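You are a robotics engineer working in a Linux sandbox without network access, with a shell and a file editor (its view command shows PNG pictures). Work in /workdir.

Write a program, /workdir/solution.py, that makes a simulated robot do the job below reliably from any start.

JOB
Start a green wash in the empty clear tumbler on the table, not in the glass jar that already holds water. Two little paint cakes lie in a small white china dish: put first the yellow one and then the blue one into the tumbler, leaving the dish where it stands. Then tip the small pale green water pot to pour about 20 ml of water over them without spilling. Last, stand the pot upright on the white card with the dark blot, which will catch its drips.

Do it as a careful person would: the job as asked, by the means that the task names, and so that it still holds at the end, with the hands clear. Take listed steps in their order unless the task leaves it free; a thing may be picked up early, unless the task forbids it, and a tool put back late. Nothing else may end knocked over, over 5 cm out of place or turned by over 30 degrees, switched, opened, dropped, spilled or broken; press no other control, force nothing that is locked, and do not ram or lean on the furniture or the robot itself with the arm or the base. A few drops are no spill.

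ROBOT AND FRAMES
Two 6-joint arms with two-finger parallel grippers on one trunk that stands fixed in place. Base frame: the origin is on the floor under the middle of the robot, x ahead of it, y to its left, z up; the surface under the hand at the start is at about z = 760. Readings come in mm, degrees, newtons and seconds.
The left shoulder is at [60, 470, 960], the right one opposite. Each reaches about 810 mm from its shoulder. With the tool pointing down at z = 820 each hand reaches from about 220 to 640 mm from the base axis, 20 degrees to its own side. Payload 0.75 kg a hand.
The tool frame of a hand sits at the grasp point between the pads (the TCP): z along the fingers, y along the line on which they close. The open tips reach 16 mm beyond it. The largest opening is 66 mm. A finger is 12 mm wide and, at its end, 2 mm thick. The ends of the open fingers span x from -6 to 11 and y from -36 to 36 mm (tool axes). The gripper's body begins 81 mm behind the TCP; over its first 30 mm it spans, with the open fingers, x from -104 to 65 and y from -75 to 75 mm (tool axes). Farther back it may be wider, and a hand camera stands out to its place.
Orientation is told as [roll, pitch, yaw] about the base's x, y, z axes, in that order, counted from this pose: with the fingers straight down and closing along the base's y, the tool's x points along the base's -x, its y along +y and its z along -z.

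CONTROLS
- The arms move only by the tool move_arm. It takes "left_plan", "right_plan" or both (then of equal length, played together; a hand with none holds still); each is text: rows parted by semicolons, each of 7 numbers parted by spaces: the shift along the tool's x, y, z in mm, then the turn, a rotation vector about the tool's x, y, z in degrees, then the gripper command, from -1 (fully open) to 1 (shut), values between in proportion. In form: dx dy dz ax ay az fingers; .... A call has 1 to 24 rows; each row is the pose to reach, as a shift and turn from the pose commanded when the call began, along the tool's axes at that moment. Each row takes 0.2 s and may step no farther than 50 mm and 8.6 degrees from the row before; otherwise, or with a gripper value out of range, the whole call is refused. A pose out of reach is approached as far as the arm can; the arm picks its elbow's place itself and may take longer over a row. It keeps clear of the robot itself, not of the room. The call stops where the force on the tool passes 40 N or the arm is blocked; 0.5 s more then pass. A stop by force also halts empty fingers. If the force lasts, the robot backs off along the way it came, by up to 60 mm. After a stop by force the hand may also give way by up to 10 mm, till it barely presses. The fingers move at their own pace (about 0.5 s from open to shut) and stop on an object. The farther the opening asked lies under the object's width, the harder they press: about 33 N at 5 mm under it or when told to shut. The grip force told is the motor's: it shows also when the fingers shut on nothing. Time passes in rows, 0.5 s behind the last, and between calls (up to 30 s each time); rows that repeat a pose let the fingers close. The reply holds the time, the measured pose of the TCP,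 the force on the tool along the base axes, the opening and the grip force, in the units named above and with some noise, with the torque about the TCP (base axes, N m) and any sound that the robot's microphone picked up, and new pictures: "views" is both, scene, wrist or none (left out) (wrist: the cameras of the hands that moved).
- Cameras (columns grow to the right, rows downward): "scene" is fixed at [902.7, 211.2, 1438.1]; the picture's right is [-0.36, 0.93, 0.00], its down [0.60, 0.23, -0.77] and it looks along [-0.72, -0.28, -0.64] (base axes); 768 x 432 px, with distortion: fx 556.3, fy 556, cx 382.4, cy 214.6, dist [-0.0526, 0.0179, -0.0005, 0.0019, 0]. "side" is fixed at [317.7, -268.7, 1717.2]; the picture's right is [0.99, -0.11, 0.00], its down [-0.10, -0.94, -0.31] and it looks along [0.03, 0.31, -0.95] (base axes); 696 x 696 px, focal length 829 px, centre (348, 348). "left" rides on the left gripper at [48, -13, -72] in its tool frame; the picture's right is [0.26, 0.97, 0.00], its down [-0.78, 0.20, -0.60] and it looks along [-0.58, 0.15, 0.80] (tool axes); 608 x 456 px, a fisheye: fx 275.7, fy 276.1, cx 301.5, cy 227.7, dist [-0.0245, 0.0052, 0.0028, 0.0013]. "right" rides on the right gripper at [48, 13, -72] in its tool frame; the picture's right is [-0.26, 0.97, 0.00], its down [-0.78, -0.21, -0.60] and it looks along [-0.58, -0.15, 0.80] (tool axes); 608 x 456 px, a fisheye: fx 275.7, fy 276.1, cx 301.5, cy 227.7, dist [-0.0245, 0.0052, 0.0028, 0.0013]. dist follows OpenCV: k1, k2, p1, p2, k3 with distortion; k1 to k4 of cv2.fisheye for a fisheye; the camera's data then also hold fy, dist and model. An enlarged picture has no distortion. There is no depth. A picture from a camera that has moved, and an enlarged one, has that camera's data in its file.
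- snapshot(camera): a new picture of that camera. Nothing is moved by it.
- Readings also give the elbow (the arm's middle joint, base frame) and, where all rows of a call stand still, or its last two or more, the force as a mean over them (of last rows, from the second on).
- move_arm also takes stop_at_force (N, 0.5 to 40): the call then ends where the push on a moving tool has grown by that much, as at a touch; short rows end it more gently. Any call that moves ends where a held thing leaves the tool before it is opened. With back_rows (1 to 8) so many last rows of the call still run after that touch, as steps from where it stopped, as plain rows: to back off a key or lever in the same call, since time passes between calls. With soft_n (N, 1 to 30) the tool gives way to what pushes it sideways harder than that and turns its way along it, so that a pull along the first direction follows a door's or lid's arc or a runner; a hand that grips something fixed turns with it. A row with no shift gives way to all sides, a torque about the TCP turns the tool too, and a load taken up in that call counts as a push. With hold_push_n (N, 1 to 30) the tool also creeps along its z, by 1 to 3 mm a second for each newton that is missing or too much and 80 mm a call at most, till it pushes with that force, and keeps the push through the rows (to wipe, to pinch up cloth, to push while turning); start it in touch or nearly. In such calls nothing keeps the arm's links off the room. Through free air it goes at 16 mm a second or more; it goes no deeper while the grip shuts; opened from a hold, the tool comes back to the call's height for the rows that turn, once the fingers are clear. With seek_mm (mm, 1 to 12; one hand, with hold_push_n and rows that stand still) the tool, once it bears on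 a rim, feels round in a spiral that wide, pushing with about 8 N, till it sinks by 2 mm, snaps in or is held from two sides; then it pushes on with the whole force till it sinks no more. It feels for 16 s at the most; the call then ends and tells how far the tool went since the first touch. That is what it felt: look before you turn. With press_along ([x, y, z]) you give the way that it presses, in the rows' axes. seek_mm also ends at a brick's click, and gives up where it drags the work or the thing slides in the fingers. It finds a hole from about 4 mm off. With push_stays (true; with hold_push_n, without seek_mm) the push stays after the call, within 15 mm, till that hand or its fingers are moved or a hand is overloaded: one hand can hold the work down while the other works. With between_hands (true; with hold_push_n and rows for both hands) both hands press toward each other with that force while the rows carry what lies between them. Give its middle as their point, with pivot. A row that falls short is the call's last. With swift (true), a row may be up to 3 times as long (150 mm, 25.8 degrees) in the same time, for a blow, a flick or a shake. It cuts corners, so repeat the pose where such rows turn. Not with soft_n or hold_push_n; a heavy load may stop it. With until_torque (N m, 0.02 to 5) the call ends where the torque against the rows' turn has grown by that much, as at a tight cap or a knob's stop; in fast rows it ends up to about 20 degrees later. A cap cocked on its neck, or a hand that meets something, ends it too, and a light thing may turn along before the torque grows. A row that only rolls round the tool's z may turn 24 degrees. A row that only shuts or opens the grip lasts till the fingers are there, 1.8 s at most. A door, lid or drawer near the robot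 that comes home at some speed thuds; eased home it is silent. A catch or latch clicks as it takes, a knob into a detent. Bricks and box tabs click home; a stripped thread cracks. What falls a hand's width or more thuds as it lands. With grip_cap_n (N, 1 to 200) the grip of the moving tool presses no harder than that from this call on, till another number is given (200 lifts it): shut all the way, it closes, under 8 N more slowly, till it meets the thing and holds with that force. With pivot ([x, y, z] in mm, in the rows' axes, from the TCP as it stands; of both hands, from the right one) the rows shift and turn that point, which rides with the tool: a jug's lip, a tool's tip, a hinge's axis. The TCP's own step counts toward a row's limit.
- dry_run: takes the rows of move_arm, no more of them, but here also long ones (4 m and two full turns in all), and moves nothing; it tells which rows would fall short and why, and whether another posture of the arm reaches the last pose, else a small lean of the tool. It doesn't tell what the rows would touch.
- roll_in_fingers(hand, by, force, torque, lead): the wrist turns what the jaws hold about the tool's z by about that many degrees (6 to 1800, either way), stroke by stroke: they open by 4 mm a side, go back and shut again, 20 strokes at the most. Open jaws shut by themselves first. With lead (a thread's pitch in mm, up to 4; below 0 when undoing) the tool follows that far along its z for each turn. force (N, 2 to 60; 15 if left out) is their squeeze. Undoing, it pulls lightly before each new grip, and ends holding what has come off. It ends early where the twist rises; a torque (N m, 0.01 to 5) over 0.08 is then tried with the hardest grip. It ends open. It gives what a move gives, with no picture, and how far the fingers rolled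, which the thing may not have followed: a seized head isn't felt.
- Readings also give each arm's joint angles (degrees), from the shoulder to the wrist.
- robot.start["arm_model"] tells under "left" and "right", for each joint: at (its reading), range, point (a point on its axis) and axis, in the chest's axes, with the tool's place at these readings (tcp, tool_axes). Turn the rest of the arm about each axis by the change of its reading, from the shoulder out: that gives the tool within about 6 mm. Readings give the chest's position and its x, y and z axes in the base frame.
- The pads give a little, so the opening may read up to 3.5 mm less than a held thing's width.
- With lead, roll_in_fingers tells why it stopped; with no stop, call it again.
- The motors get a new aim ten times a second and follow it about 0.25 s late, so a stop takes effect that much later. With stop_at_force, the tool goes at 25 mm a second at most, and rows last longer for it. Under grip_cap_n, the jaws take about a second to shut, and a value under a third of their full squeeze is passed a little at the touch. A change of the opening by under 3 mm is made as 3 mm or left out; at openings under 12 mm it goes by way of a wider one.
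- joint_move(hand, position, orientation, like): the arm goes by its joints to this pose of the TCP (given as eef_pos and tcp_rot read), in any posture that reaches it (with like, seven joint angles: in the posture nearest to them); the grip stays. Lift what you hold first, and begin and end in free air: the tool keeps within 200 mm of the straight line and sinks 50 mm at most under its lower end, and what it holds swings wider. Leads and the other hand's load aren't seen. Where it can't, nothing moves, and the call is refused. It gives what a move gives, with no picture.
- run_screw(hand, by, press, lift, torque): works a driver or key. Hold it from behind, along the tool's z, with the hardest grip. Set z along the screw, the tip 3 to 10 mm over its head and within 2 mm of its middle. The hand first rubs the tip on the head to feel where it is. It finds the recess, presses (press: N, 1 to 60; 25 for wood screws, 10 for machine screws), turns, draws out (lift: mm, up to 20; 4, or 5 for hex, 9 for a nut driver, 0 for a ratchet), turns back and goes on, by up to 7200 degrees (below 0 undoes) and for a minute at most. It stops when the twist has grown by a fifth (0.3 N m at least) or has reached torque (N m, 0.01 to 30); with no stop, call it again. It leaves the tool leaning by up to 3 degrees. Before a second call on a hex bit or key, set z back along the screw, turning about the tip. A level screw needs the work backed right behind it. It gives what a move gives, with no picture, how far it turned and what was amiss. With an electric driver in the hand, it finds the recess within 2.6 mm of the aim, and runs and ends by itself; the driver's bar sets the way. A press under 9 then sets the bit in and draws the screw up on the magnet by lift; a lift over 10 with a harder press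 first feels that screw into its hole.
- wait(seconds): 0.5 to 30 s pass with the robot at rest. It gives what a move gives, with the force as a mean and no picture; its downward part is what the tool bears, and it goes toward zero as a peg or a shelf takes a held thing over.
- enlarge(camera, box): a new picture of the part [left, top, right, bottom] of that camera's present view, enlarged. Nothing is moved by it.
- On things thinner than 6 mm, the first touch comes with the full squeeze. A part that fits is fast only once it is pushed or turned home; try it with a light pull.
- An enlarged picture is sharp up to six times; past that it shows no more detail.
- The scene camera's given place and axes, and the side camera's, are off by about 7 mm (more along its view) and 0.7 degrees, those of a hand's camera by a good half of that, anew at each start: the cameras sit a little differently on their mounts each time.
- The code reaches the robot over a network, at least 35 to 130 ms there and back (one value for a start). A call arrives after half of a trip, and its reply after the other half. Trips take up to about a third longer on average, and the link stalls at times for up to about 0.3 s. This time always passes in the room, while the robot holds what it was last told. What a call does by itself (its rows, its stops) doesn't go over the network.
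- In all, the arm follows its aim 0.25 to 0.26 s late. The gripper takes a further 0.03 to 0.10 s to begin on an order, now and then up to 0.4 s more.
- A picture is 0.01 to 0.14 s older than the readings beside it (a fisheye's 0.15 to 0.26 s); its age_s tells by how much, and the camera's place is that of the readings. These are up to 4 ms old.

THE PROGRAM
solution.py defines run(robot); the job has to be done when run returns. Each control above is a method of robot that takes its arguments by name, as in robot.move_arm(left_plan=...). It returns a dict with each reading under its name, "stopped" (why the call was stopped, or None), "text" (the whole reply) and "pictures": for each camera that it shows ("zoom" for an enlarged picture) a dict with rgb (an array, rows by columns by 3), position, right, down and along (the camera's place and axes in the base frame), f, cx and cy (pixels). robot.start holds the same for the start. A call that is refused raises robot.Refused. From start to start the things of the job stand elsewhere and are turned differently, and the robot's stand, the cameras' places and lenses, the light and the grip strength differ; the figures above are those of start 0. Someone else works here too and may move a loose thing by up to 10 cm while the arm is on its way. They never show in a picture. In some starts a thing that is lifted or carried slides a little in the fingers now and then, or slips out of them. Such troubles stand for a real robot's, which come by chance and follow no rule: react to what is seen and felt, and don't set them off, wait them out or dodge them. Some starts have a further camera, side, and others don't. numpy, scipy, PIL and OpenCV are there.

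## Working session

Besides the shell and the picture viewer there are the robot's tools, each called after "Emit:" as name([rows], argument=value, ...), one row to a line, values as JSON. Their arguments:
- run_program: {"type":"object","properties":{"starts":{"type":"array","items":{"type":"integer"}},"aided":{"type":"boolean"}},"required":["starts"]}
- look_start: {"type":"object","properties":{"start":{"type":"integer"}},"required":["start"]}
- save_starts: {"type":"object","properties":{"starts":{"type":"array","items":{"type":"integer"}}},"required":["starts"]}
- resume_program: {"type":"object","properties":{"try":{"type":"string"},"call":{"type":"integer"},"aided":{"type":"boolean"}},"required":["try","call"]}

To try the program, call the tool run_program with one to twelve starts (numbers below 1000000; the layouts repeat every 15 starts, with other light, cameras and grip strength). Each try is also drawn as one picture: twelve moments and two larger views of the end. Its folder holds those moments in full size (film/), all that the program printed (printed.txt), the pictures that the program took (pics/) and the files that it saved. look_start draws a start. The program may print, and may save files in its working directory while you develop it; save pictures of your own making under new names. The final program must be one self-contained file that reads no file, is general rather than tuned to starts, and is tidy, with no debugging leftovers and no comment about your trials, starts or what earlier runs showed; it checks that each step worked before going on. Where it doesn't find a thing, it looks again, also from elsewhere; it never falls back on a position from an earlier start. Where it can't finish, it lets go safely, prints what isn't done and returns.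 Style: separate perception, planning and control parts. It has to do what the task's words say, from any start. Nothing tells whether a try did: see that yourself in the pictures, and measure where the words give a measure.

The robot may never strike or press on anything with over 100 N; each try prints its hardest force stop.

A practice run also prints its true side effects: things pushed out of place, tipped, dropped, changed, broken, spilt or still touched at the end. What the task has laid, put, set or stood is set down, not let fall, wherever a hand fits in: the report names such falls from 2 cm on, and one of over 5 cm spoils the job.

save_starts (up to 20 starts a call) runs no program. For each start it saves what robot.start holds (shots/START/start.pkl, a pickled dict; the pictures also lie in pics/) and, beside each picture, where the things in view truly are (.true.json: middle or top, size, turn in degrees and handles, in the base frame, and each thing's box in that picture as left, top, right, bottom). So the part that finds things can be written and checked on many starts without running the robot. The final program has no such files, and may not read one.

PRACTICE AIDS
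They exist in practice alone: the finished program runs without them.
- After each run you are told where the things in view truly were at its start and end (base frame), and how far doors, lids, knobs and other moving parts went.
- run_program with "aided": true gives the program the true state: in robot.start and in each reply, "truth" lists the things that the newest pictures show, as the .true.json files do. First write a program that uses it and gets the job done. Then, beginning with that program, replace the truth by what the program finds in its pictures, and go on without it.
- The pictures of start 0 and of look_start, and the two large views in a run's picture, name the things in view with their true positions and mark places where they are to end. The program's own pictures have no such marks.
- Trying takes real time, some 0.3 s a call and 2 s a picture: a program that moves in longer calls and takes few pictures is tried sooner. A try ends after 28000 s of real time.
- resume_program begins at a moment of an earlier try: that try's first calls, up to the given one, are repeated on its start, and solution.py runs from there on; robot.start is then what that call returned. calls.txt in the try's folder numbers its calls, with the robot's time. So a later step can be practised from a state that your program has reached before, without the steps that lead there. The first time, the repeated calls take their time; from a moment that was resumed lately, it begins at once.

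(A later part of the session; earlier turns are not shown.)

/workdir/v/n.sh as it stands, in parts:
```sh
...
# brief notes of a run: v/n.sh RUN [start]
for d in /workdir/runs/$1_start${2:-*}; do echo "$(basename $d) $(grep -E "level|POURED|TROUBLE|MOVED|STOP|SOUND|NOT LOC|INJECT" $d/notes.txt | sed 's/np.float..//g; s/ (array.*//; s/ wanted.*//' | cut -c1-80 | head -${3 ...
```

```bash
cd /workdir && sed -n '/===== pour/,/put_on_card/p' runs/045_start28/notes.txt | sed 's/np.float..//g' | cut -c1-140 | head -80
```

```text
[94/43] ===== pour clock 235.9 cpu 79.72
[97/46] pot [490.64 -85.34 760.  ] tilt 0.0 sup 0.96 from guess [ 0.61 -0.21  0.  ] 0.0
[97/46] level 34.81 0
[100/49] pot [490.68 -85.64 760.  ] tilt 0.0 sup 0.98 from guess [ 0.04 -0.31  0.  ] 0.0
[101/49] glide [492.08 -75.6  822.22] miss [ 0.03 -1.34 -2.21] 0.34 F [3.7, 1.3, 5.8]
[102/51] pot [490.49 -85.87 760.  ] tilt 0.0 sup 0.98 from guess [-0.19 -0.23  0.  ] 0.0
[103/51] glide [491.89 -75.83 777.22] miss [-0.54 -0.65 -1.96] 0.18 F [1.4, -0.5, 5.4]
[104/51] glide [491.89 -75.83 777.22] miss [1.6  0.46 0.39] 0.41 F [1.0, 0.5, -7.7]
[105/51] glide [491.89 -75.83 777.22] miss [-0.86 -0.25 -0.46] 0.21 F [0.0, 0.9, -1.9]
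[106/51] shut 46.0 tips [490.88 -76.05 776.89]
[107/51] glide [490.88 -76.05 823.89] miss [ 0.2  -0.63 -2.02] 0.38 F [-0.4, -0.7, -9.7]
[108/54] pot [488.02 -83.69 803.33] tilt 5.9 sup 0.77 from guess [ 0.48  1.39 -2.  ] 5.83
[109/54] INJECT drop at [477.25 -48.54 826.02]
[113/56] TROUBLE the pot has slipped from the fingers
[115/56] open 18.0 tips [456.15   1.1  825.49]
[117/56] open 66.0 tips [453.82  -9.17 886.96]
[117/56] RECOVERED
[120/58] MOVED pot [452.58 -10.08] [476.58 -58.08]
[120/59] pot [473.75 -58.9  760.  ] tilt 0.0 sup 0.89 from guess [-2.83 -0.82  0.  ] 0.0
[123/62] pot [473.91 -59.13 760.  ] tilt 0.0 sup 0.97 from guess [ 0.16 -0.23  0.  ] 0.0
[124/62] glide [474.77 -49.03 822.22] miss [-0.58 -1.76 -1.02] 0.36 F [1.0, -0.3, 4.2]
[125/64] pot [473.74 -59.41 760.  ] tilt 0.0 sup 0.99 from guess [-0.17 -0.28  0.  ] 0.0
[126/64] glide [474.6  -49.31 777.22] miss [ 1.04 -0.84 -0.04] 0.21 F [-10.5, -7.9, 5.4]
[127/64] shut 46.2 tips [475.87 -49.65 777.28]
[128/64] STOP stopped in row 7 (right hand): the held thing left the tool; the commanded pose is now the measured one
[128/64] TROUBLE the right arm was stopped: stopped in row 7 (right hand): the held thing left the tool; the commanded pose is now the measu
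[130/64] open 18.0 tips [476.13 -49.06 823.76]
[132/64] open 66.0 tips [475.39 -61.68 880.43]
[132/64] RECOVERED
[135/67] pot [479.06 -54.47 760.  ] tilt 0.0 sup 0.91 from guess [4.84 4.35 0.  ] 0.0
[138/70] pot [479.04 -54.76 760.  ] tilt 0.0 sup 0.97 from guess [-0.02 -0.29  0.  ] 0.0
[139/70] glide [479.92 -44.66 822.22] miss [-1.6  -2.56 -2.83] 0.46 F [-1.2, -2.4, 4.5]
[140/72] pot [478.96 -54.98 760.  ] tilt 0.0 sup 0.97 from guess [-0.08 -0.22  0.  ] 0.0
[141/72] glide [479.84 -44.88 777.22] miss [1.67 0.5  2.58] 0.54 F [-5.7, -4.7, 5.9]
[142/72] glide [479.84 -44.88 777.22] miss [0.51 0.57 0.93] 0.24 F [2.5, 0.4, 4.0]
[143/72] shut 46.0 tips [480.04 -44.42 777.93]
[144/72] glide [480.04 -44.42 824.93] miss [-0.98 -0.55 -4.37] 0.54 F [-1.6, -0.2, -9.3]
[145/75] pot [475.95 -55.29 802.56] tilt 0.71 sup 0.85 from guess [-1.83  0.56 -0.93] 0.59
[147/78] pot [461.16 -10.3  804.89] tilt 3.56 sup 0.8 from guess [ 1.02 -0.08 -0.83] 3.59
[148/78] glide [465.74  -0.76 869.61] miss [ 0.13 -0.2  -2.31] 0.25 F [-1.0, -0.8, -10.4]
[148/78] tip ((76.48853383498104), -1, 0.08) to 0 got 0.06 lip [480.78  -2.93 903.36] clock 386.5
[149/79] rim dark_line [473.8   67.31] 38.87 0.69
[149/80] pot [461.87 -13.47 848.56] tilt 0.42 sup 0.81 from guess [0.59 0.24 0.27] 0.67
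[150/80] glide [491.13  85.42 883.23] miss [ 1.23  1.39 -1.53] 0.37 F [-22.0, -22.6, -2.0]
[150/80] tip ((76.48853383498104), -1, 0.08) to 41.44 got 41.48 lip [461.62  64.37 898.28] clock 394.4
[151/81] rim dark_line [474.3   67.82] 38.7 1.0
[151/82] pot [512.25  82.29 868.8 ] tilt 40.88 sup 0.81 from guess [ 0.03 -1.23 -2.52] 2.37
[151/82] TROUBLE the pot has turned too far in the fingers
[152/82] glide [465.29  -0.12 871.24] miss [-0.49 -0.46  0.11] 0.37 F [16.5, 15.8, -4.2]
[152/82] tip ((76.48853383498104), -1, 0.08) to 0 got 0.23 lip [452.88   5.63 905.74] clock 402.4
[153/82] RECOVERED
[154/85] pot [460.47 -13.45 850.01] tilt 0.66 sup 0.87 from guess [0.58 0.64 0.07] 0.21
[154/85] plan set down [465.    -2.58 870.58] [453.59 -38.   827.43] [453.59 -38.   780.43]
[155/85] glide [465.    -2.58 870.58] miss [-0.01  0.3   0.7 ] 0.17 F [2.6, 3.2, -2.6]
[156/85] glide [453.59 -38.   827.43] miss [-1.37 -1.28 -0.59] 0.48 F [14.7, 12.3, -6.7]
[158/86] glide [453.59 -38.   786.43] miss [-2.02 -1.24  1.56] 0.51 F [4.2, 1.5, 4.3]
[159/86] glide [453.59 -38.   786.43] miss [-0.74 -0.4   0.86] 0.39 F [-11.5, -8.2, 3.8]
[160/86] glide [453.59 -38.   778.43] miss [0.9  1.49 4.57] 0.53 F [-11.3, -9.6, 7.2]
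[161/86] open 65.8 tips [454.39 -36.51 782.99]
[163/86] open 65.8 tips [456.2  -35.34 884.19]
[163/86] TROUBLE the tumbler is out of reach with this grip
[165/86] open 65.8 tips [456.39 -35.12 884.61]
[165/86] RECOVERED
[168/89] pot [449.43 -45.07 760.  ] tilt 0.0 sup 0.9 from guess [-1.46  3.25  0.  ] 0.0
[171/92] pot [449.58 -45.53 760.  ] tilt 0.0 sup 0.98 from guess [ 0.15 -0.46  0.  ] 0.0
[172/92] glide [449.97 -35.4  822.22] miss [-0.56 -0.79 -1.75] 0.16 F [3.6, 0.6, 4.4]
[173/94] pot [449.44 -45.49 760.  ] tilt 0.0 sup 0.96 from guess [-0.15  0.04  0.  ] 0.0
[174/94] glide [449.82 -35.36 777.22] miss [-0.64 -0.93  1.24] 0.1 F [-6.1, -4.8, 5.7]
[175/94] glide [449.82 -35.36 777.22] miss [ 0.98 -0.3   1.49] 0.46 F [-3.5, -4.2, 5.4]
[176/94] glide [449.82 -35.36 777.22] miss [ 0.43 -0.75 -0.88] 0.21 F [-12.6, -7.7, 5.0]
[177/94] shut 46.4 tips [450.14 -35.49 775.96]
[178/94] glide [450.14 -35.49 822.96] miss [-0.65  0.38 -2.33] 0.48 F [0.1, 0.6, -9.1]
[179/97] pot [447.26 -44.62 804.21] tilt 0.68 sup 0.88 from guess [-0.91 -0.12 -0.61] 0.64
[181/100] pot [459.83 -12.57 805.7 ] tilt 0.44 sup 0.91 from guess [0.41 0.05 0.37] 0.25
[182/100] glide [465.15  -2.6  866.84] miss [ 1.25  1.67 -2.63] 0.55 F [-0.4, -0.8, -10.2]
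[182/100] tip ((76.46656455445603), -1, 0.08) to 0 got 0.55 lip [479.34   3.38 902.93] clock 476.7
[183/101] rim dark_line [473.81  67.33] 38.82 0.71
[183/102] pot [462.99 -10.92 847.9 ] tilt 0.68 sup 0.9 from guess [-0.23 -0.01 -0.31] 0.04
[184/102] glide [494.63  83.62 882.28] miss [ 0.66  0.71 -2.22] 0.26 F [-17.8, -16.7, 1.3]
[184/102] tip ((76.46656455445603), -1, 0.08) to 41.44 got 41.43 lip [460.85  64.58 897.59] clock 484.4
```

```bash
cd /workdir && ls && cat mk.sh && wc -l src/*.py && awk 'length>120' src/*.py && ls runs | tail -20
```

```text
dev
mk.sh
mont.py
old
pics
runs
shots
solution.py
src
start0
tab.py
v
#!/bin/bash
cd /workdir; cat "$@" > solution.py
   130 src/a_geom.py
   282 src/b_view.py
   103 src/c_edge.py
   172 src/d_things.py
    97 src/e_cake.py
   150 src/f_pot.py
    98 src/g_room.py
   128 src/h_arm.py
   105 src/i_clear.py
   258 src/j_plan.py
   223 src/k_ctrl.py
   182 src/m_bench.py
   177 src/n_cakes.py
   245 src/o_pot.py
    24 src/p_run.py
  2374 total
041_start71
042_start45
042_start47
042_start53
042_start54
042_start57
043_start11
043_start2
043_start7
044_start1
044_start3
044_start9
045_start16
045_start17
045_start19
045_start22
045_start24
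045_start25
045_start26
045_start28
```

```bash
cd /workdir && cat src/o_pot.py src/p_run.py
```

```text
# ======================================================================================
# The job: the pot
# ======================================================================================

DOSE, DOSE_SLACK = 20.0, 2.8
HELD_BACK, HELD_BACK_RANGE = 4.4, (2.0, 7.5)
POT_GRIP, POT_LEAST_GAP = 200.0, 22.0


class Pot:
    """Pours from the pot and stands it on the card. Water is counted in millilitres."""

    def __init__(self, bench):
        self.bench = bench
        self.fill = 0.0
        self.held_back = HELD_BACK
        self.steepest = 0.0
        self.seat = None
        self.stood = False

    @property
    def poured(self):
        return max(self.fill - water_kept(self.steepest) - self.held_back, 0.0)

    def tilt_for(self, amount):
        """The tilt at which so much has run in all. Surface tension holds some water back above the lip."""
        return tilt_that_keeps(self.fill - amount - self.held_back)

    def measure_standing(self):
        """Measures the standing pot in the hand's last view. Returns an enlarged view of it and its pose."""
        def fit(near):
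            zoom = self.bench.arm.enlarge(on_table(near, 35), 45)
            pot, support = fit_standing_pot(zoom, near)
            return (pot[:2, 3], zoom, pot) if support > 0.4 else None

        return self.bench.measure("pot", fit)

    def inspect(self, back=50):
        """Looks at the standing pot from above. Returns the views, an enlarged one of it and its pose."""
        self.bench.hover(self.bench.places["pot"], back)
        return self.bench.look(everywhere=True), *self.measure_standing()

    def measure_held(self):
        """Measures how the pot sits in the fingers. Returns an enlarged view of it and its pose."""
        bench, arm = self.bench, self.bench.arm
        bench.check_held()
        tool = arm.view.pose @ inverse(arm.mount)
        zoom = arm.enlarge(apply(tool @ arm.held, UP * 50), 32)
        pot, support = fit_pot(zoom, tool @ arm.held, seat=tool @ self.seat)
        if self.slid or support < 0.4:
            pot, support = max((pot, support), fit_slid_pot(zoom, tool @ self.seat), key=lambda fit: fit[1])
        if support < 0.3:
            raise Trouble("the pot is not made out in the fingers")
        self.hold(inverse(tool) @ pot)
        return zoom, pot

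    def hold(self, held):
        self.bench.take("pot", held, apply(held, POT_POINTS), POT_LEAST_GAP)

    @property
    def slid(self):
        """Whether the fingertips have come off the belly of the held pot."""
        arm = self.bench.arm
        tips = apply(inverse(arm.held), TIP_MIDDLE)
        return arm.read("finger_gap") < POT_WIDTH - 5.5 or tips[2] > POT_OUTSIDE[2, 1] - 3

    def check_grip(self, views):
        """Measures the held pot. One that has slid is set down, right where it is if there is room."""
        bench, arm = self.bench, self.bench.arm
        _, pot = self.measure_held()
        if not self.slid:
            return
        rest = at_height(arm.pose, arm.load, TABLE_Z)
        way = straight(shifted(rest, UP * 10), shifted(rest, UP * TUMBLER_HEIGHT))
        if (tilt_of(pot) < 15 and arm.model.trace(way) is not None
                and least_clearance(way, np.vstack([hand_points(FULL_GAP), arm.load]), bench.places) > 7):
            arm.lower(rest)
            bench.let_go(FULL_GAP)
        else:
            bench.set_down(views)
        raise Trouble("the pot has slid too far in the fingers")

    def level_standing(self):
        self.bench.use_nearest(self.bench.places["pot"])
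        for back in (50, 75, 30):
            _, zoom, pot = self.inspect(back)
            water = water_left(zoom, pot)
            if water is not None:
                return water
        raise Trouble("the water in the pot is not seen")

    def level_held(self):
        self.bench.arm.look()
        zoom, pot = self.measure_held()
        return water_left(zoom, pot) if tilt_of(pot) < 15 else None

    def gauge(self):
        """Reads the level in the pot: before a pour it tells the fill, and after one what the lip has held back."""
        if self.poured:
            water = self.level_held() if self.bench.in_hand else self.level_standing()
            if water is not None:
                self.held_back = np.clip(water - water_kept(self.steepest), *HELD_BACK_RANGE)
        elif not self.fill:
            self.fill = self.level_standing()

    def pick(self, tilt=None):
        """Takes the standing pot, with the arm and the grip that serve for most of what is left to do.

        That is a pour to this tilt, if any, and then standing it on the card. A pot that has
        been in the fingers before is looked at first, because its place is only roughly known.
        """
        bench = self.bench
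        if self.seat is not None:
            self.inspect()
        for uses in ((tilt, True), (tilt, False), (None, False)):
            plans = [(plan, arm) for arm in bench.arms if (plan := plan_pot_grip(arm.model, bench.places, *uses))]
            if plans:
                break
        else:
            raise Trouble("the pot is out of reach")
        (_, held, azimuth), arm = min(plans, key=lambda pair: pair[0][0])
        bench.use(arm)

        def grip(above):
            return standing_tool(held, on_table(bench.places["pot"], above), azimuth)

        arm.travel(arm.model.joints(grip(TRAVEL_Z - TABLE_Z), margin=-4))
        for above in (45, 0):
            bench.check(everywhere=above > 0)
            self.measure_standing()
            arm.glide(grip(above), pace=70)
        arm.settle(grip(0), 1.5)
        if abs(arm.shut(POT_GRIP) - POT_WIDTH + 1.5) > 3.5:
            arm.open()
            raise Trouble("the fingers missed the pot")
        self.seat, self.stood = inverse(arm.pose) @ grip(0) @ held, False
        self.hold(self.seat)
        arm.glide(at_height(arm.pose, arm.points, CARRY_Z), pace=60)

    def carry(self, options, goal):
        """Carries the pot, upright, to the best of the options and returns it.

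        If there is none, the pot is set down where either arm can take it anew.
        """
        bench, arm = self.bench, self.bench.arm
        views = bench.look(everywhere=True)
        self.check_grip(views)
        choice = next_option(arm.model, arm.held, arm.pose, options(), bench.places)
        if choice is None:
            bench.set_down(views, near=BETWEEN_ARMS)
            raise Trouble(f"the {goal} is out of reach with this grip")
        arm.move(choice[3], 100, 30)
        return choice[1]

    def tip(self, style, end):
        """Tips the held pot, briskly enough for the water to come free of it."""
        arm = self.bench.arm
        start = tilt_of(arm.pose @ arm.held)
        tilts = np.linspace(start, end, int(abs(end - start) / 4) + 2)[1:]
        tools = pouring_tools(arm.held, self.bench.places["tumbler"], style, tilts)
        if tilt_of(tools[-1] @ arm.held) < end - 1:
            raise Trouble("the pot has turned too far in the fingers")
        arm.glide(*tools, pace=70, turn_pace=28)

    def aim(self):
        """Measures the tumbler and the held pot anew."""
        self.bench.check()
        self.bench.measure_tumbler()
        self.measure_held()
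        if self.slid:
            raise Trouble("the pot has slid too far in the fingers")

    def pour_once(self):
        """Carries the pot to the tumbler, tips it till the dose should have run, and rights it again."""
        bench, arm = self.bench, self.bench.arm
        style = self.carry(lambda: pouring_options(arm.model, arm.held, bench.places, self.tilt_for(DOSE)), "tumbler")
        self.check_grip(bench.check(everywhere=True))
        self.tip(style, 0)
        self.aim()
        self.tip(style, self.tilt_for(self.poured) - 14)
        try:
            self.aim()
            self.tip(style, self.tilt_for(DOSE))
            bench.robot.wait(seconds=3)
            arm.look()
            self.measure_held()
        finally:
            self.steepest = max(self.steepest, tilt_of(arm.pose @ arm.held))
            if arm.holding:
                self.tip(style, 0)

    def pour(self):
        """Pours till the level in the pot tells that the dose has run."""
        for left in reversed(range(4)):
            self.gauge()
            if self.poured > DOSE - DOSE_SLACK:
                return
            if not left:
                raise Trouble(f"only {self.poured:.0f} ml have run")
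            if self.bench.in_hand is None:
                self.pick(self.tilt_for(DOSE))
            self.pour_once()

    def measure_card(self, views):
        xy, angle, support = fit_card(views, self.bench.places["card"])
        if support < 0.55:
            raise Unseen("card")
        self.bench.places["card"] = xy
        return angle

    def stand(self):
        """Stands the held pot in the middle of the card."""
        bench, arm = self.bench, self.bench.arm

        def middle():
            return on_table(bench.places["card"], CARD_THICKNESS)

        azimuth = self.carry(lambda: standing_options(arm.model, arm.held, middle(), bench.places), "card")
        for height in (15, 0):
            self.measure_card(bench.check(everywhere=True))
            self.measure_held()
            rest = standing_tool(arm.held, middle(), azimuth)
            if height:
                arm.glide(shifted(rest, UP * height), pace=70)
        arm.lower(rest)
        self.stood = True
        bench.let_go(FULL_GAP)
        arm.rise()

    def put_on_card(self):
        if self.stood and self.on_card():
            return
        if self.bench.in_hand is None:
            self.pick()
        self.stand()
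        if not self.on_card():
            raise Trouble("the pot does not stand well on the card")

    def on_card(self):
        views, _, pot = self.inspect()
        angle = self.measure_card(views)
        offset = (pot[:2, 3] - self.bench.places["card"]) @ about_z(angle)[:2, :2]
        return np.all(np.abs(offset) < CARD_SIZE / 2 - 25)


# ======================================================================================
# The job: all of it
# ======================================================================================

def run(robot):
    bench = Bench(robot)
    cakes, pot = Cakes(bench), Pot(bench)
    steps = {"find the things": bench.survey,
             "put the yellow cake into the tumbler": lambda: cakes.put_in("yellow"),
             "put the blue cake into the tumbler": lambda: cakes.put_in("blue"),
             "pour the water": pot.pour,
             "stand the pot on the card": pot.put_on_card,
             "take the hands away": bench.withdraw}
    for number, step in enumerate(steps.values()):
        try:
            bench.attempt(step)
        except (Trouble, robot.Refused) as trouble:
            print(f"Not done: {'; '.join(list(steps)[number:])} ({trouble}).")
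            try:
                bench.attempt(bench.withdraw)
            except (Trouble, robot.Refused) as trouble:
                print(f"The hand could not be taken away ({trouble}).")
            return
    print(f"Done: both cakes and about {pot.poured:.0f} ml of water are in the tumbler, and the pot is on the card.")
```

```bash
cd /workdir && cat src/m_bench.py src/n_cakes.py
```

```text
# ======================================================================================
# The job: looking, and what all steps share
# ======================================================================================

ATTEMPTS = 12
BETWEEN_ARMS = np.array([390.0, 0.0])
LOOKOUTS = np.array([[330.0, 285.0, 1045.0], [400.0, 155.0, 945.0]])
FURTHER_LOOKOUTS = np.array([[300.0, 30.0, 980.0], [470.0, 60.0, 1000.0], [470.0, 300.0, 1020.0]])


class Bench:
    """The two arms, of which one works at a time, and what they know of the table."""

    def __init__(self, robot):
        self.robot = robot
        self.arms = [Arm(robot, side) for side in ("left", "right")]
        self.room = None
        self.in_hand = None
        self.last_known = {}

    @property
    def places(self):
        return self.room.places

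    def use(self, arm):
        if arm is not self.arm:
            self.arm.park()
        self.arm = arm
        return arm

    def use_nearest(self, *points):
        return self.use(min(self.arms, key=lambda arm: max(arm.linkage.distance(point) for point in points)))

    def attempt(self, step):
        """Runs a step, and again from what is then seen for as long as it runs into trouble."""
        unseen, searched = [], False
        for left in reversed(range(ATTEMPTS)):
            try:
                if left < ATTEMPTS - 1:
                    self.recover()
                if len(unseen) == 2 and not searched:
                    searched = True
                    self.search(set(unseen))
                return step()
            except Trouble as trouble:
                if isinstance(trouble, Unseen):
                    unseen.append(trouble.name)
                if not left or len(unseen) > 4:
                    raise
                print(f"Trying again: {trouble}.")

    def recover(self):
        """Opens the working hand and brings it back to the travel height, unless it holds something."""
        arm = self.arm
        arm.relax(rows=2)
        if self.in_hand and not arm.holding:
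            self.let_go(arm.read("finger_gap") + 18)
        if not self.in_hand:
            arm.rise(back=20)
            arm.open()

    def take(self, name, held, load, least_gap):
        """Notes what the hand holds, its pose and points on the tool, and the gap under which it is lost."""
        self.in_hand, self.arm.held, self.arm.load, self.arm.least_gap = name, held, load, least_gap
        self.places.pop(name, None)

    def let_go(self, gap):
        """Opens the fingers, and notes where the thing has left them."""
        xy = (self.arm.pose @ self.arm.held)[:2, 3]
        (self.places if self.in_hand in FINDERS else self.last_known)[self.in_hand] = xy
        self.in_hand = None
        self.arm.open(gap)

    def check_held(self):
        if not self.arm.holding:
            raise Trouble(f"the {self.in_hand} has slipped from the fingers")

    def set_down(self, views, near=None):
        """Sets what the hand holds on the free place that the views show nearest to a point, or to the hand."""
        arm = self.arm
        spots = bare_spots(views, arm.pose[:2, 3] if near is None else near)
        *way, rest = plan_set_down(arm.model, arm.pose, arm.held, arm.load, spots, self.places)
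        arm.glide(way[0], pace=40)
        self.check_held()
        arm.glide(way[1], pace=70)
        self.check()
        self.check_held()
        arm.lower(rest)
        self.let_go(min(arm.read("finger_gap") + 22, FULL_GAP))
        arm.rise()
        arm.open()

    def withdraw(self):
        """Ends with both hands empty and clear of the things."""
        self.recover()
        if self.in_hand:
            self.set_down(self.look(everywhere=True))
        self.arm.park()

    def survey(self):
        """Maps the table from all cameras and finds the dish, the tumbler, the pot and the card."""
        by_hand = []
        for arm in self.arms:
            self.arm, views = arm, [arm.view]
            for tips in LOOKOUTS:
                arm.travel(overhead(arm.model, tips * arm.outward))
                views.insert(0, arm.look())
            arm.park()
            arm.calibrate(views)
            by_hand.append(views)
        self.room = Room(self.robot, by_hand)
        for arm, views in zip(self.arms, by_hand):
            arm.table = self.room.table
            arm.believe(views[0])
        missing = self.room.find(self.room.first_views, FINDERS)
        if missing:
            self.search(missing)

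    def look_around(self):
        """Views of the whole table, from places of their own."""
        if self.in_hand:
            self.set_down(self.look(everywhere=True))
        views = []
        for arm in self.arms:
            self.use(arm)
            for tips in FURTHER_LOOKOUTS:
                arm.travel(overhead(arm.model, tips * arm.outward))
                views.append(arm.look())
        self.arm.park()
        return views + self.room.fixed_views()

    def search(self, names):
        missing = self.room.find(self.look_around(), names)
        if missing:
            raise Trouble(f"the {' and the '.join(missing)} could not be found")

    def look(self, everywhere=False):
        """Looks with the working hand, or with the fixed cameras too, and notes what has been moved."""
        views = [self.arm.look()] + (self.room.fixed_views() if everywhere else [])
        self.room.refresh(views)
        return views

    def check(self, everywhere=False):
        """Looks, and calls for a new plan if a thing has been moved, from or to near the hand."""
        before = dict(self.places)
        views = self.look(everywhere)
        for name, xy in self.places.items():
            near = np.linalg.norm([xy, before[name]] - self.arm.pose[:2, 3], axis=1).min() < 220
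            if near and np.any(xy != before[name]):
                raise Trouble(f"the {name} has been moved")
        return views

    def hover(self, xy, back):
        """Goes to the travel height, with the fingertips so far short of a place."""
        model = self.arm.model
        self.arm.travel(overhead(model, on_table(xy, TRAVEL_Z - TABLE_Z) - back * heading(model.radial(xy))))

    def measure(self, name, fit):
        """Fits a thing in the hand's last view, from its known place or else from where that view shows it.

        The fit takes a place and gives the thing's measured place and what else it has found, or None.
        """
        found = fit(self.places[name])
        if found is None:
            xy, _ = self.room.sight(name, [self.arm.view])
            found = None if xy is None else fit(xy)
        if found is None:
            raise Unseen(name)
        known, self.places[name] = self.places[name], found[0]
        if np.linalg.norm(found[0] - known) > 15:
            raise Trouble(f"the {name} has been moved")
        return found[1:]

    def measure_tumbler(self):
        def fit(near):
            xy, _, support = fit_rim(self.arm.view, dark_line, near, TUMBLER_RADIUS, TUMBLER_HEIGHT)
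            return (xy,) if support > 0.4 else None

        self.measure("tumbler", fit)


# ======================================================================================
# The job: the cakes
# ======================================================================================

CAKE_GRIP, CAKE_LEAST_GAP = 15.0, 5.5
DEEP_REACH = 690.0


class Cakes:
    """Puts the cakes into the tumbler."""

    def __init__(self, bench):
        self.bench = bench
        self.decoys = []

    def put_in(self, colour):
        """Takes a cake from wherever it lies and lets it into the tumbler.

        A cake that lies on it is set aside first. If only the other arm reaches deep into
        the tumbler, the cake is passed to it by way of the table.
        """
        bench, name = self.bench, f"{colour} cake"
        if bench.in_hand is None:
            spot = self.seek(colour)
            if spot is not None and np.linalg.norm(spot - bench.places["tumbler"]) < TUMBLER_OUTSIDE[-1, 0]:
                if self.in_tumbler(colour):
                    return
            views = self.pick(colour, spot)
        else:
            views = bench.look(everywhere=True)
        if bench.in_hand != name:
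            bench.set_down(views)
            views = self.pick(colour, self.seek(colour))
        if bench.in_hand == name and self.for_other_arm():
            bench.set_down(views, near=BETWEEN_ARMS)
            self.pick(colour, self.seek(colour))
        if bench.in_hand != name:
            raise Trouble(f"the {name} is still covered")
        self.release()
        if not self.in_tumbler(colour):
            raise Trouble(f"the {name} is not seen in the tumbler")

    def for_other_arm(self):
        reaches = {arm: arm.linkage.distance(self.bench.places["tumbler"]) for arm in self.bench.arms}
        return reaches[self.bench.arm] > max(DEEP_REACH, min(reaches.values()) + 20)

    def seek(self, colour):
        """The likeliest place of a cake that has been in the fingers; None for one that lies in the dish."""
        bench = self.bench
        near = bench.last_known.get(f"{colour} cake")
        if near is None:
            return None
        for back in (45, 130, -40, None):
            if back is None:
                views = bench.look_around()
            else:
                bench.hover(near, back)
                views = bench.look(everywhere=True)
            for spot in cake_spots(views, colour, near):
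                if all(np.linalg.norm(spot - decoy) > 20 for decoy in self.decoys):
                    return spot if np.linalg.norm(spot - bench.places["dish"]) > DISH_RADIUS else None
        self.decoys = []
        raise Trouble(f"the {colour} cake is not found")

    def measure_dish(self):
        """Measures the dish in the hand's last view and returns an enlarged view of it."""
        bench = self.bench

        def fit(near):
            zoom = bench.arm.enlarge(on_table(near, 12), 52)
            xy, radius, support = fit_rim(zoom, white_edge, near, DISH_RADIUS, DISH_HEIGHT)
            return (xy, zoom, radius, support) if support > 0.45 else None

        zoom, radius, support = bench.measure("dish", fit)
        if not bench.room.scaled and support > 0.7:
            bench.room.rescale(zoom, radius)
            bench.look()
            return self.measure_dish()
        return zoom

    def close_view(self, spot):
        """An enlarged view of the dish, or of a spot on the table, from the hand's last view."""
        if not self.bench.arm.located:
            raise Trouble("the hand's place is not sure")
        return self.measure_dish() if spot is None else self.bench.arm.enlarge(on_table(spot, 5), 45)

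    def measure(self, zooms, colour, spot):
        """The poses of a cake and of the other one, if that lies by it."""
        near = on_table(self.bench.places["dish"], 12) if spot is None else on_table(spot, 5)
        cake = fit_cake(zooms, colour, near)
        if cake is None or cake[2, 3] < TABLE_Z + 1:
            self.bench.last_known.setdefault(f"{colour} cake", near[:2])
            if spot is not None:
                self.decoys.append(spot)
            raise Trouble(f"the {colour} cake is not made out")
        return cake, fit_cake(zooms, OTHER_COLOUR[colour], near)

    def pick(self, colour, spot):
        """Takes hold of a cake, or of the other if that lies on it. Returns views of the table round it."""
        bench = self.bench
        arm = bench.use_nearest(bench.places["dish"] if spot is None else spot, bench.places["tumbler"])
        zooms = []
        for back, look in ((55, bench.look), (-15, bench.check)):
            bench.hover(bench.places["dish"] if spot is None else spot, back)
            views = look(everywhere=bool(zooms))
            zooms.append(self.close_view(spot))
        cake, other = self.measure(zooms, colour, spot)
        if other is not None and lies_on(other, cake):
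            colour, cake, other = OTHER_COLOUR[colour], other, cake
        grip, width = plan_cake_grip(arm.model, cake, other, bench.places)
        arm.gap = width + 24
        arm.travel(arm.model.joints(raised(grip, arm.points), margin=-4))
        bench.check()
        arm.glide(grip @ pose(-UP * HOVER))
        bench.check()
        cake, other = self.measure(zooms + [self.close_view(spot)], colour, spot)
        if other is not None and lies_on(other, cake):
            raise Trouble(f"the {colour} cake is covered")
        self.grip(colour, cake, other, grip[:3, :3], width)
        return views

    def grip(self, colour, cake, other, axes, width):
        bench, arm = self.bench, self.bench.arm
        tips, risks = grip_risks(cake, other, bench.places, axes, width)
        grip = tool_at(tips[risks.argmin()], axes)
        arm.gap = width + 2 * SIDE_PLAY
        arm.glide(grip @ pose(-UP * 9), pace=50)
        arm.settle(grip @ pose(-UP * 9), 1.2)
        arm.glide(grip, pace=30)
        arm.settle(grip, 1.0, tries=1)
        if not width - 4.5 < arm.shut(CAKE_GRIP) < width + 2:
            arm.open(width + 2 * SIDE_PLAY)
            raise Trouble(f"the fingers missed the {colour} cake")
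        bench.take(f"{colour} cake", *cake_in_hand(arm.pose, cake), CAKE_LEAST_GAP)
        arm.glide(shifted(arm.pose, UP * 15), pace=25)
        bench.check_held()

    def release(self):
        """Reaches into the tumbler as deep as the fingers go and opens them there."""
        bench, arm = self.bench, self.bench.arm
        width = np.ptp(arm.load[:, 1])
        lowest = np.vstack([finger_points(width, [0, 20]), arm.load])
        arm.rise()
        bench.check_held()
        for height in (TRAVEL_Z, TABLE_Z + TUMBLER_HEIGHT + 9):
            planned = bench.places["tumbler"]
            inside = plan_release(arm.model, arm.joints, arm.load, width, bench.places)
            hover = backed_out(inside, lowest, height)
            if height == TRAVEL_Z:
                arm.travel(arm.model.joints(hover, margin=-4))
            else:
                arm.glide(hover, pace=60)
            bench.check_held()
            bench.check(everywhere=height == TRAVEL_Z)
            bench.measure_tumbler()
        shift = np.r_[bench.places["tumbler"] - planned, 0]
        inside = shifted(inside, shift)
        arm.glide(inside @ pose(-UP * 14), pace=50)
        arm.settle(inside @ pose(-UP * 14), 2.0, tries=2)
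        arm.glide(inside, pace=30)
        bench.let_go(width + 2 * RELEASE_PLAY)
        arm.glide(shifted(hover, shift), pace=60)
        arm.rise()
        arm.open()

    def in_tumbler(self, colour):
        bench = self.bench
        for back in (0, 60):
            bench.hover(bench.places["tumbler"], back)
            bench.look()
            bench.measure_tumbler()
            floor = on_table(bench.places["tumbler"], TUMBLER_INSIDE[0, 1] + 6)
            if paint_within(bench.arm.enlarge(floor, 50), colour, floor, TUMBLER_INSIDE[0, 0] - 4) > 60:
                return True
        return False
```

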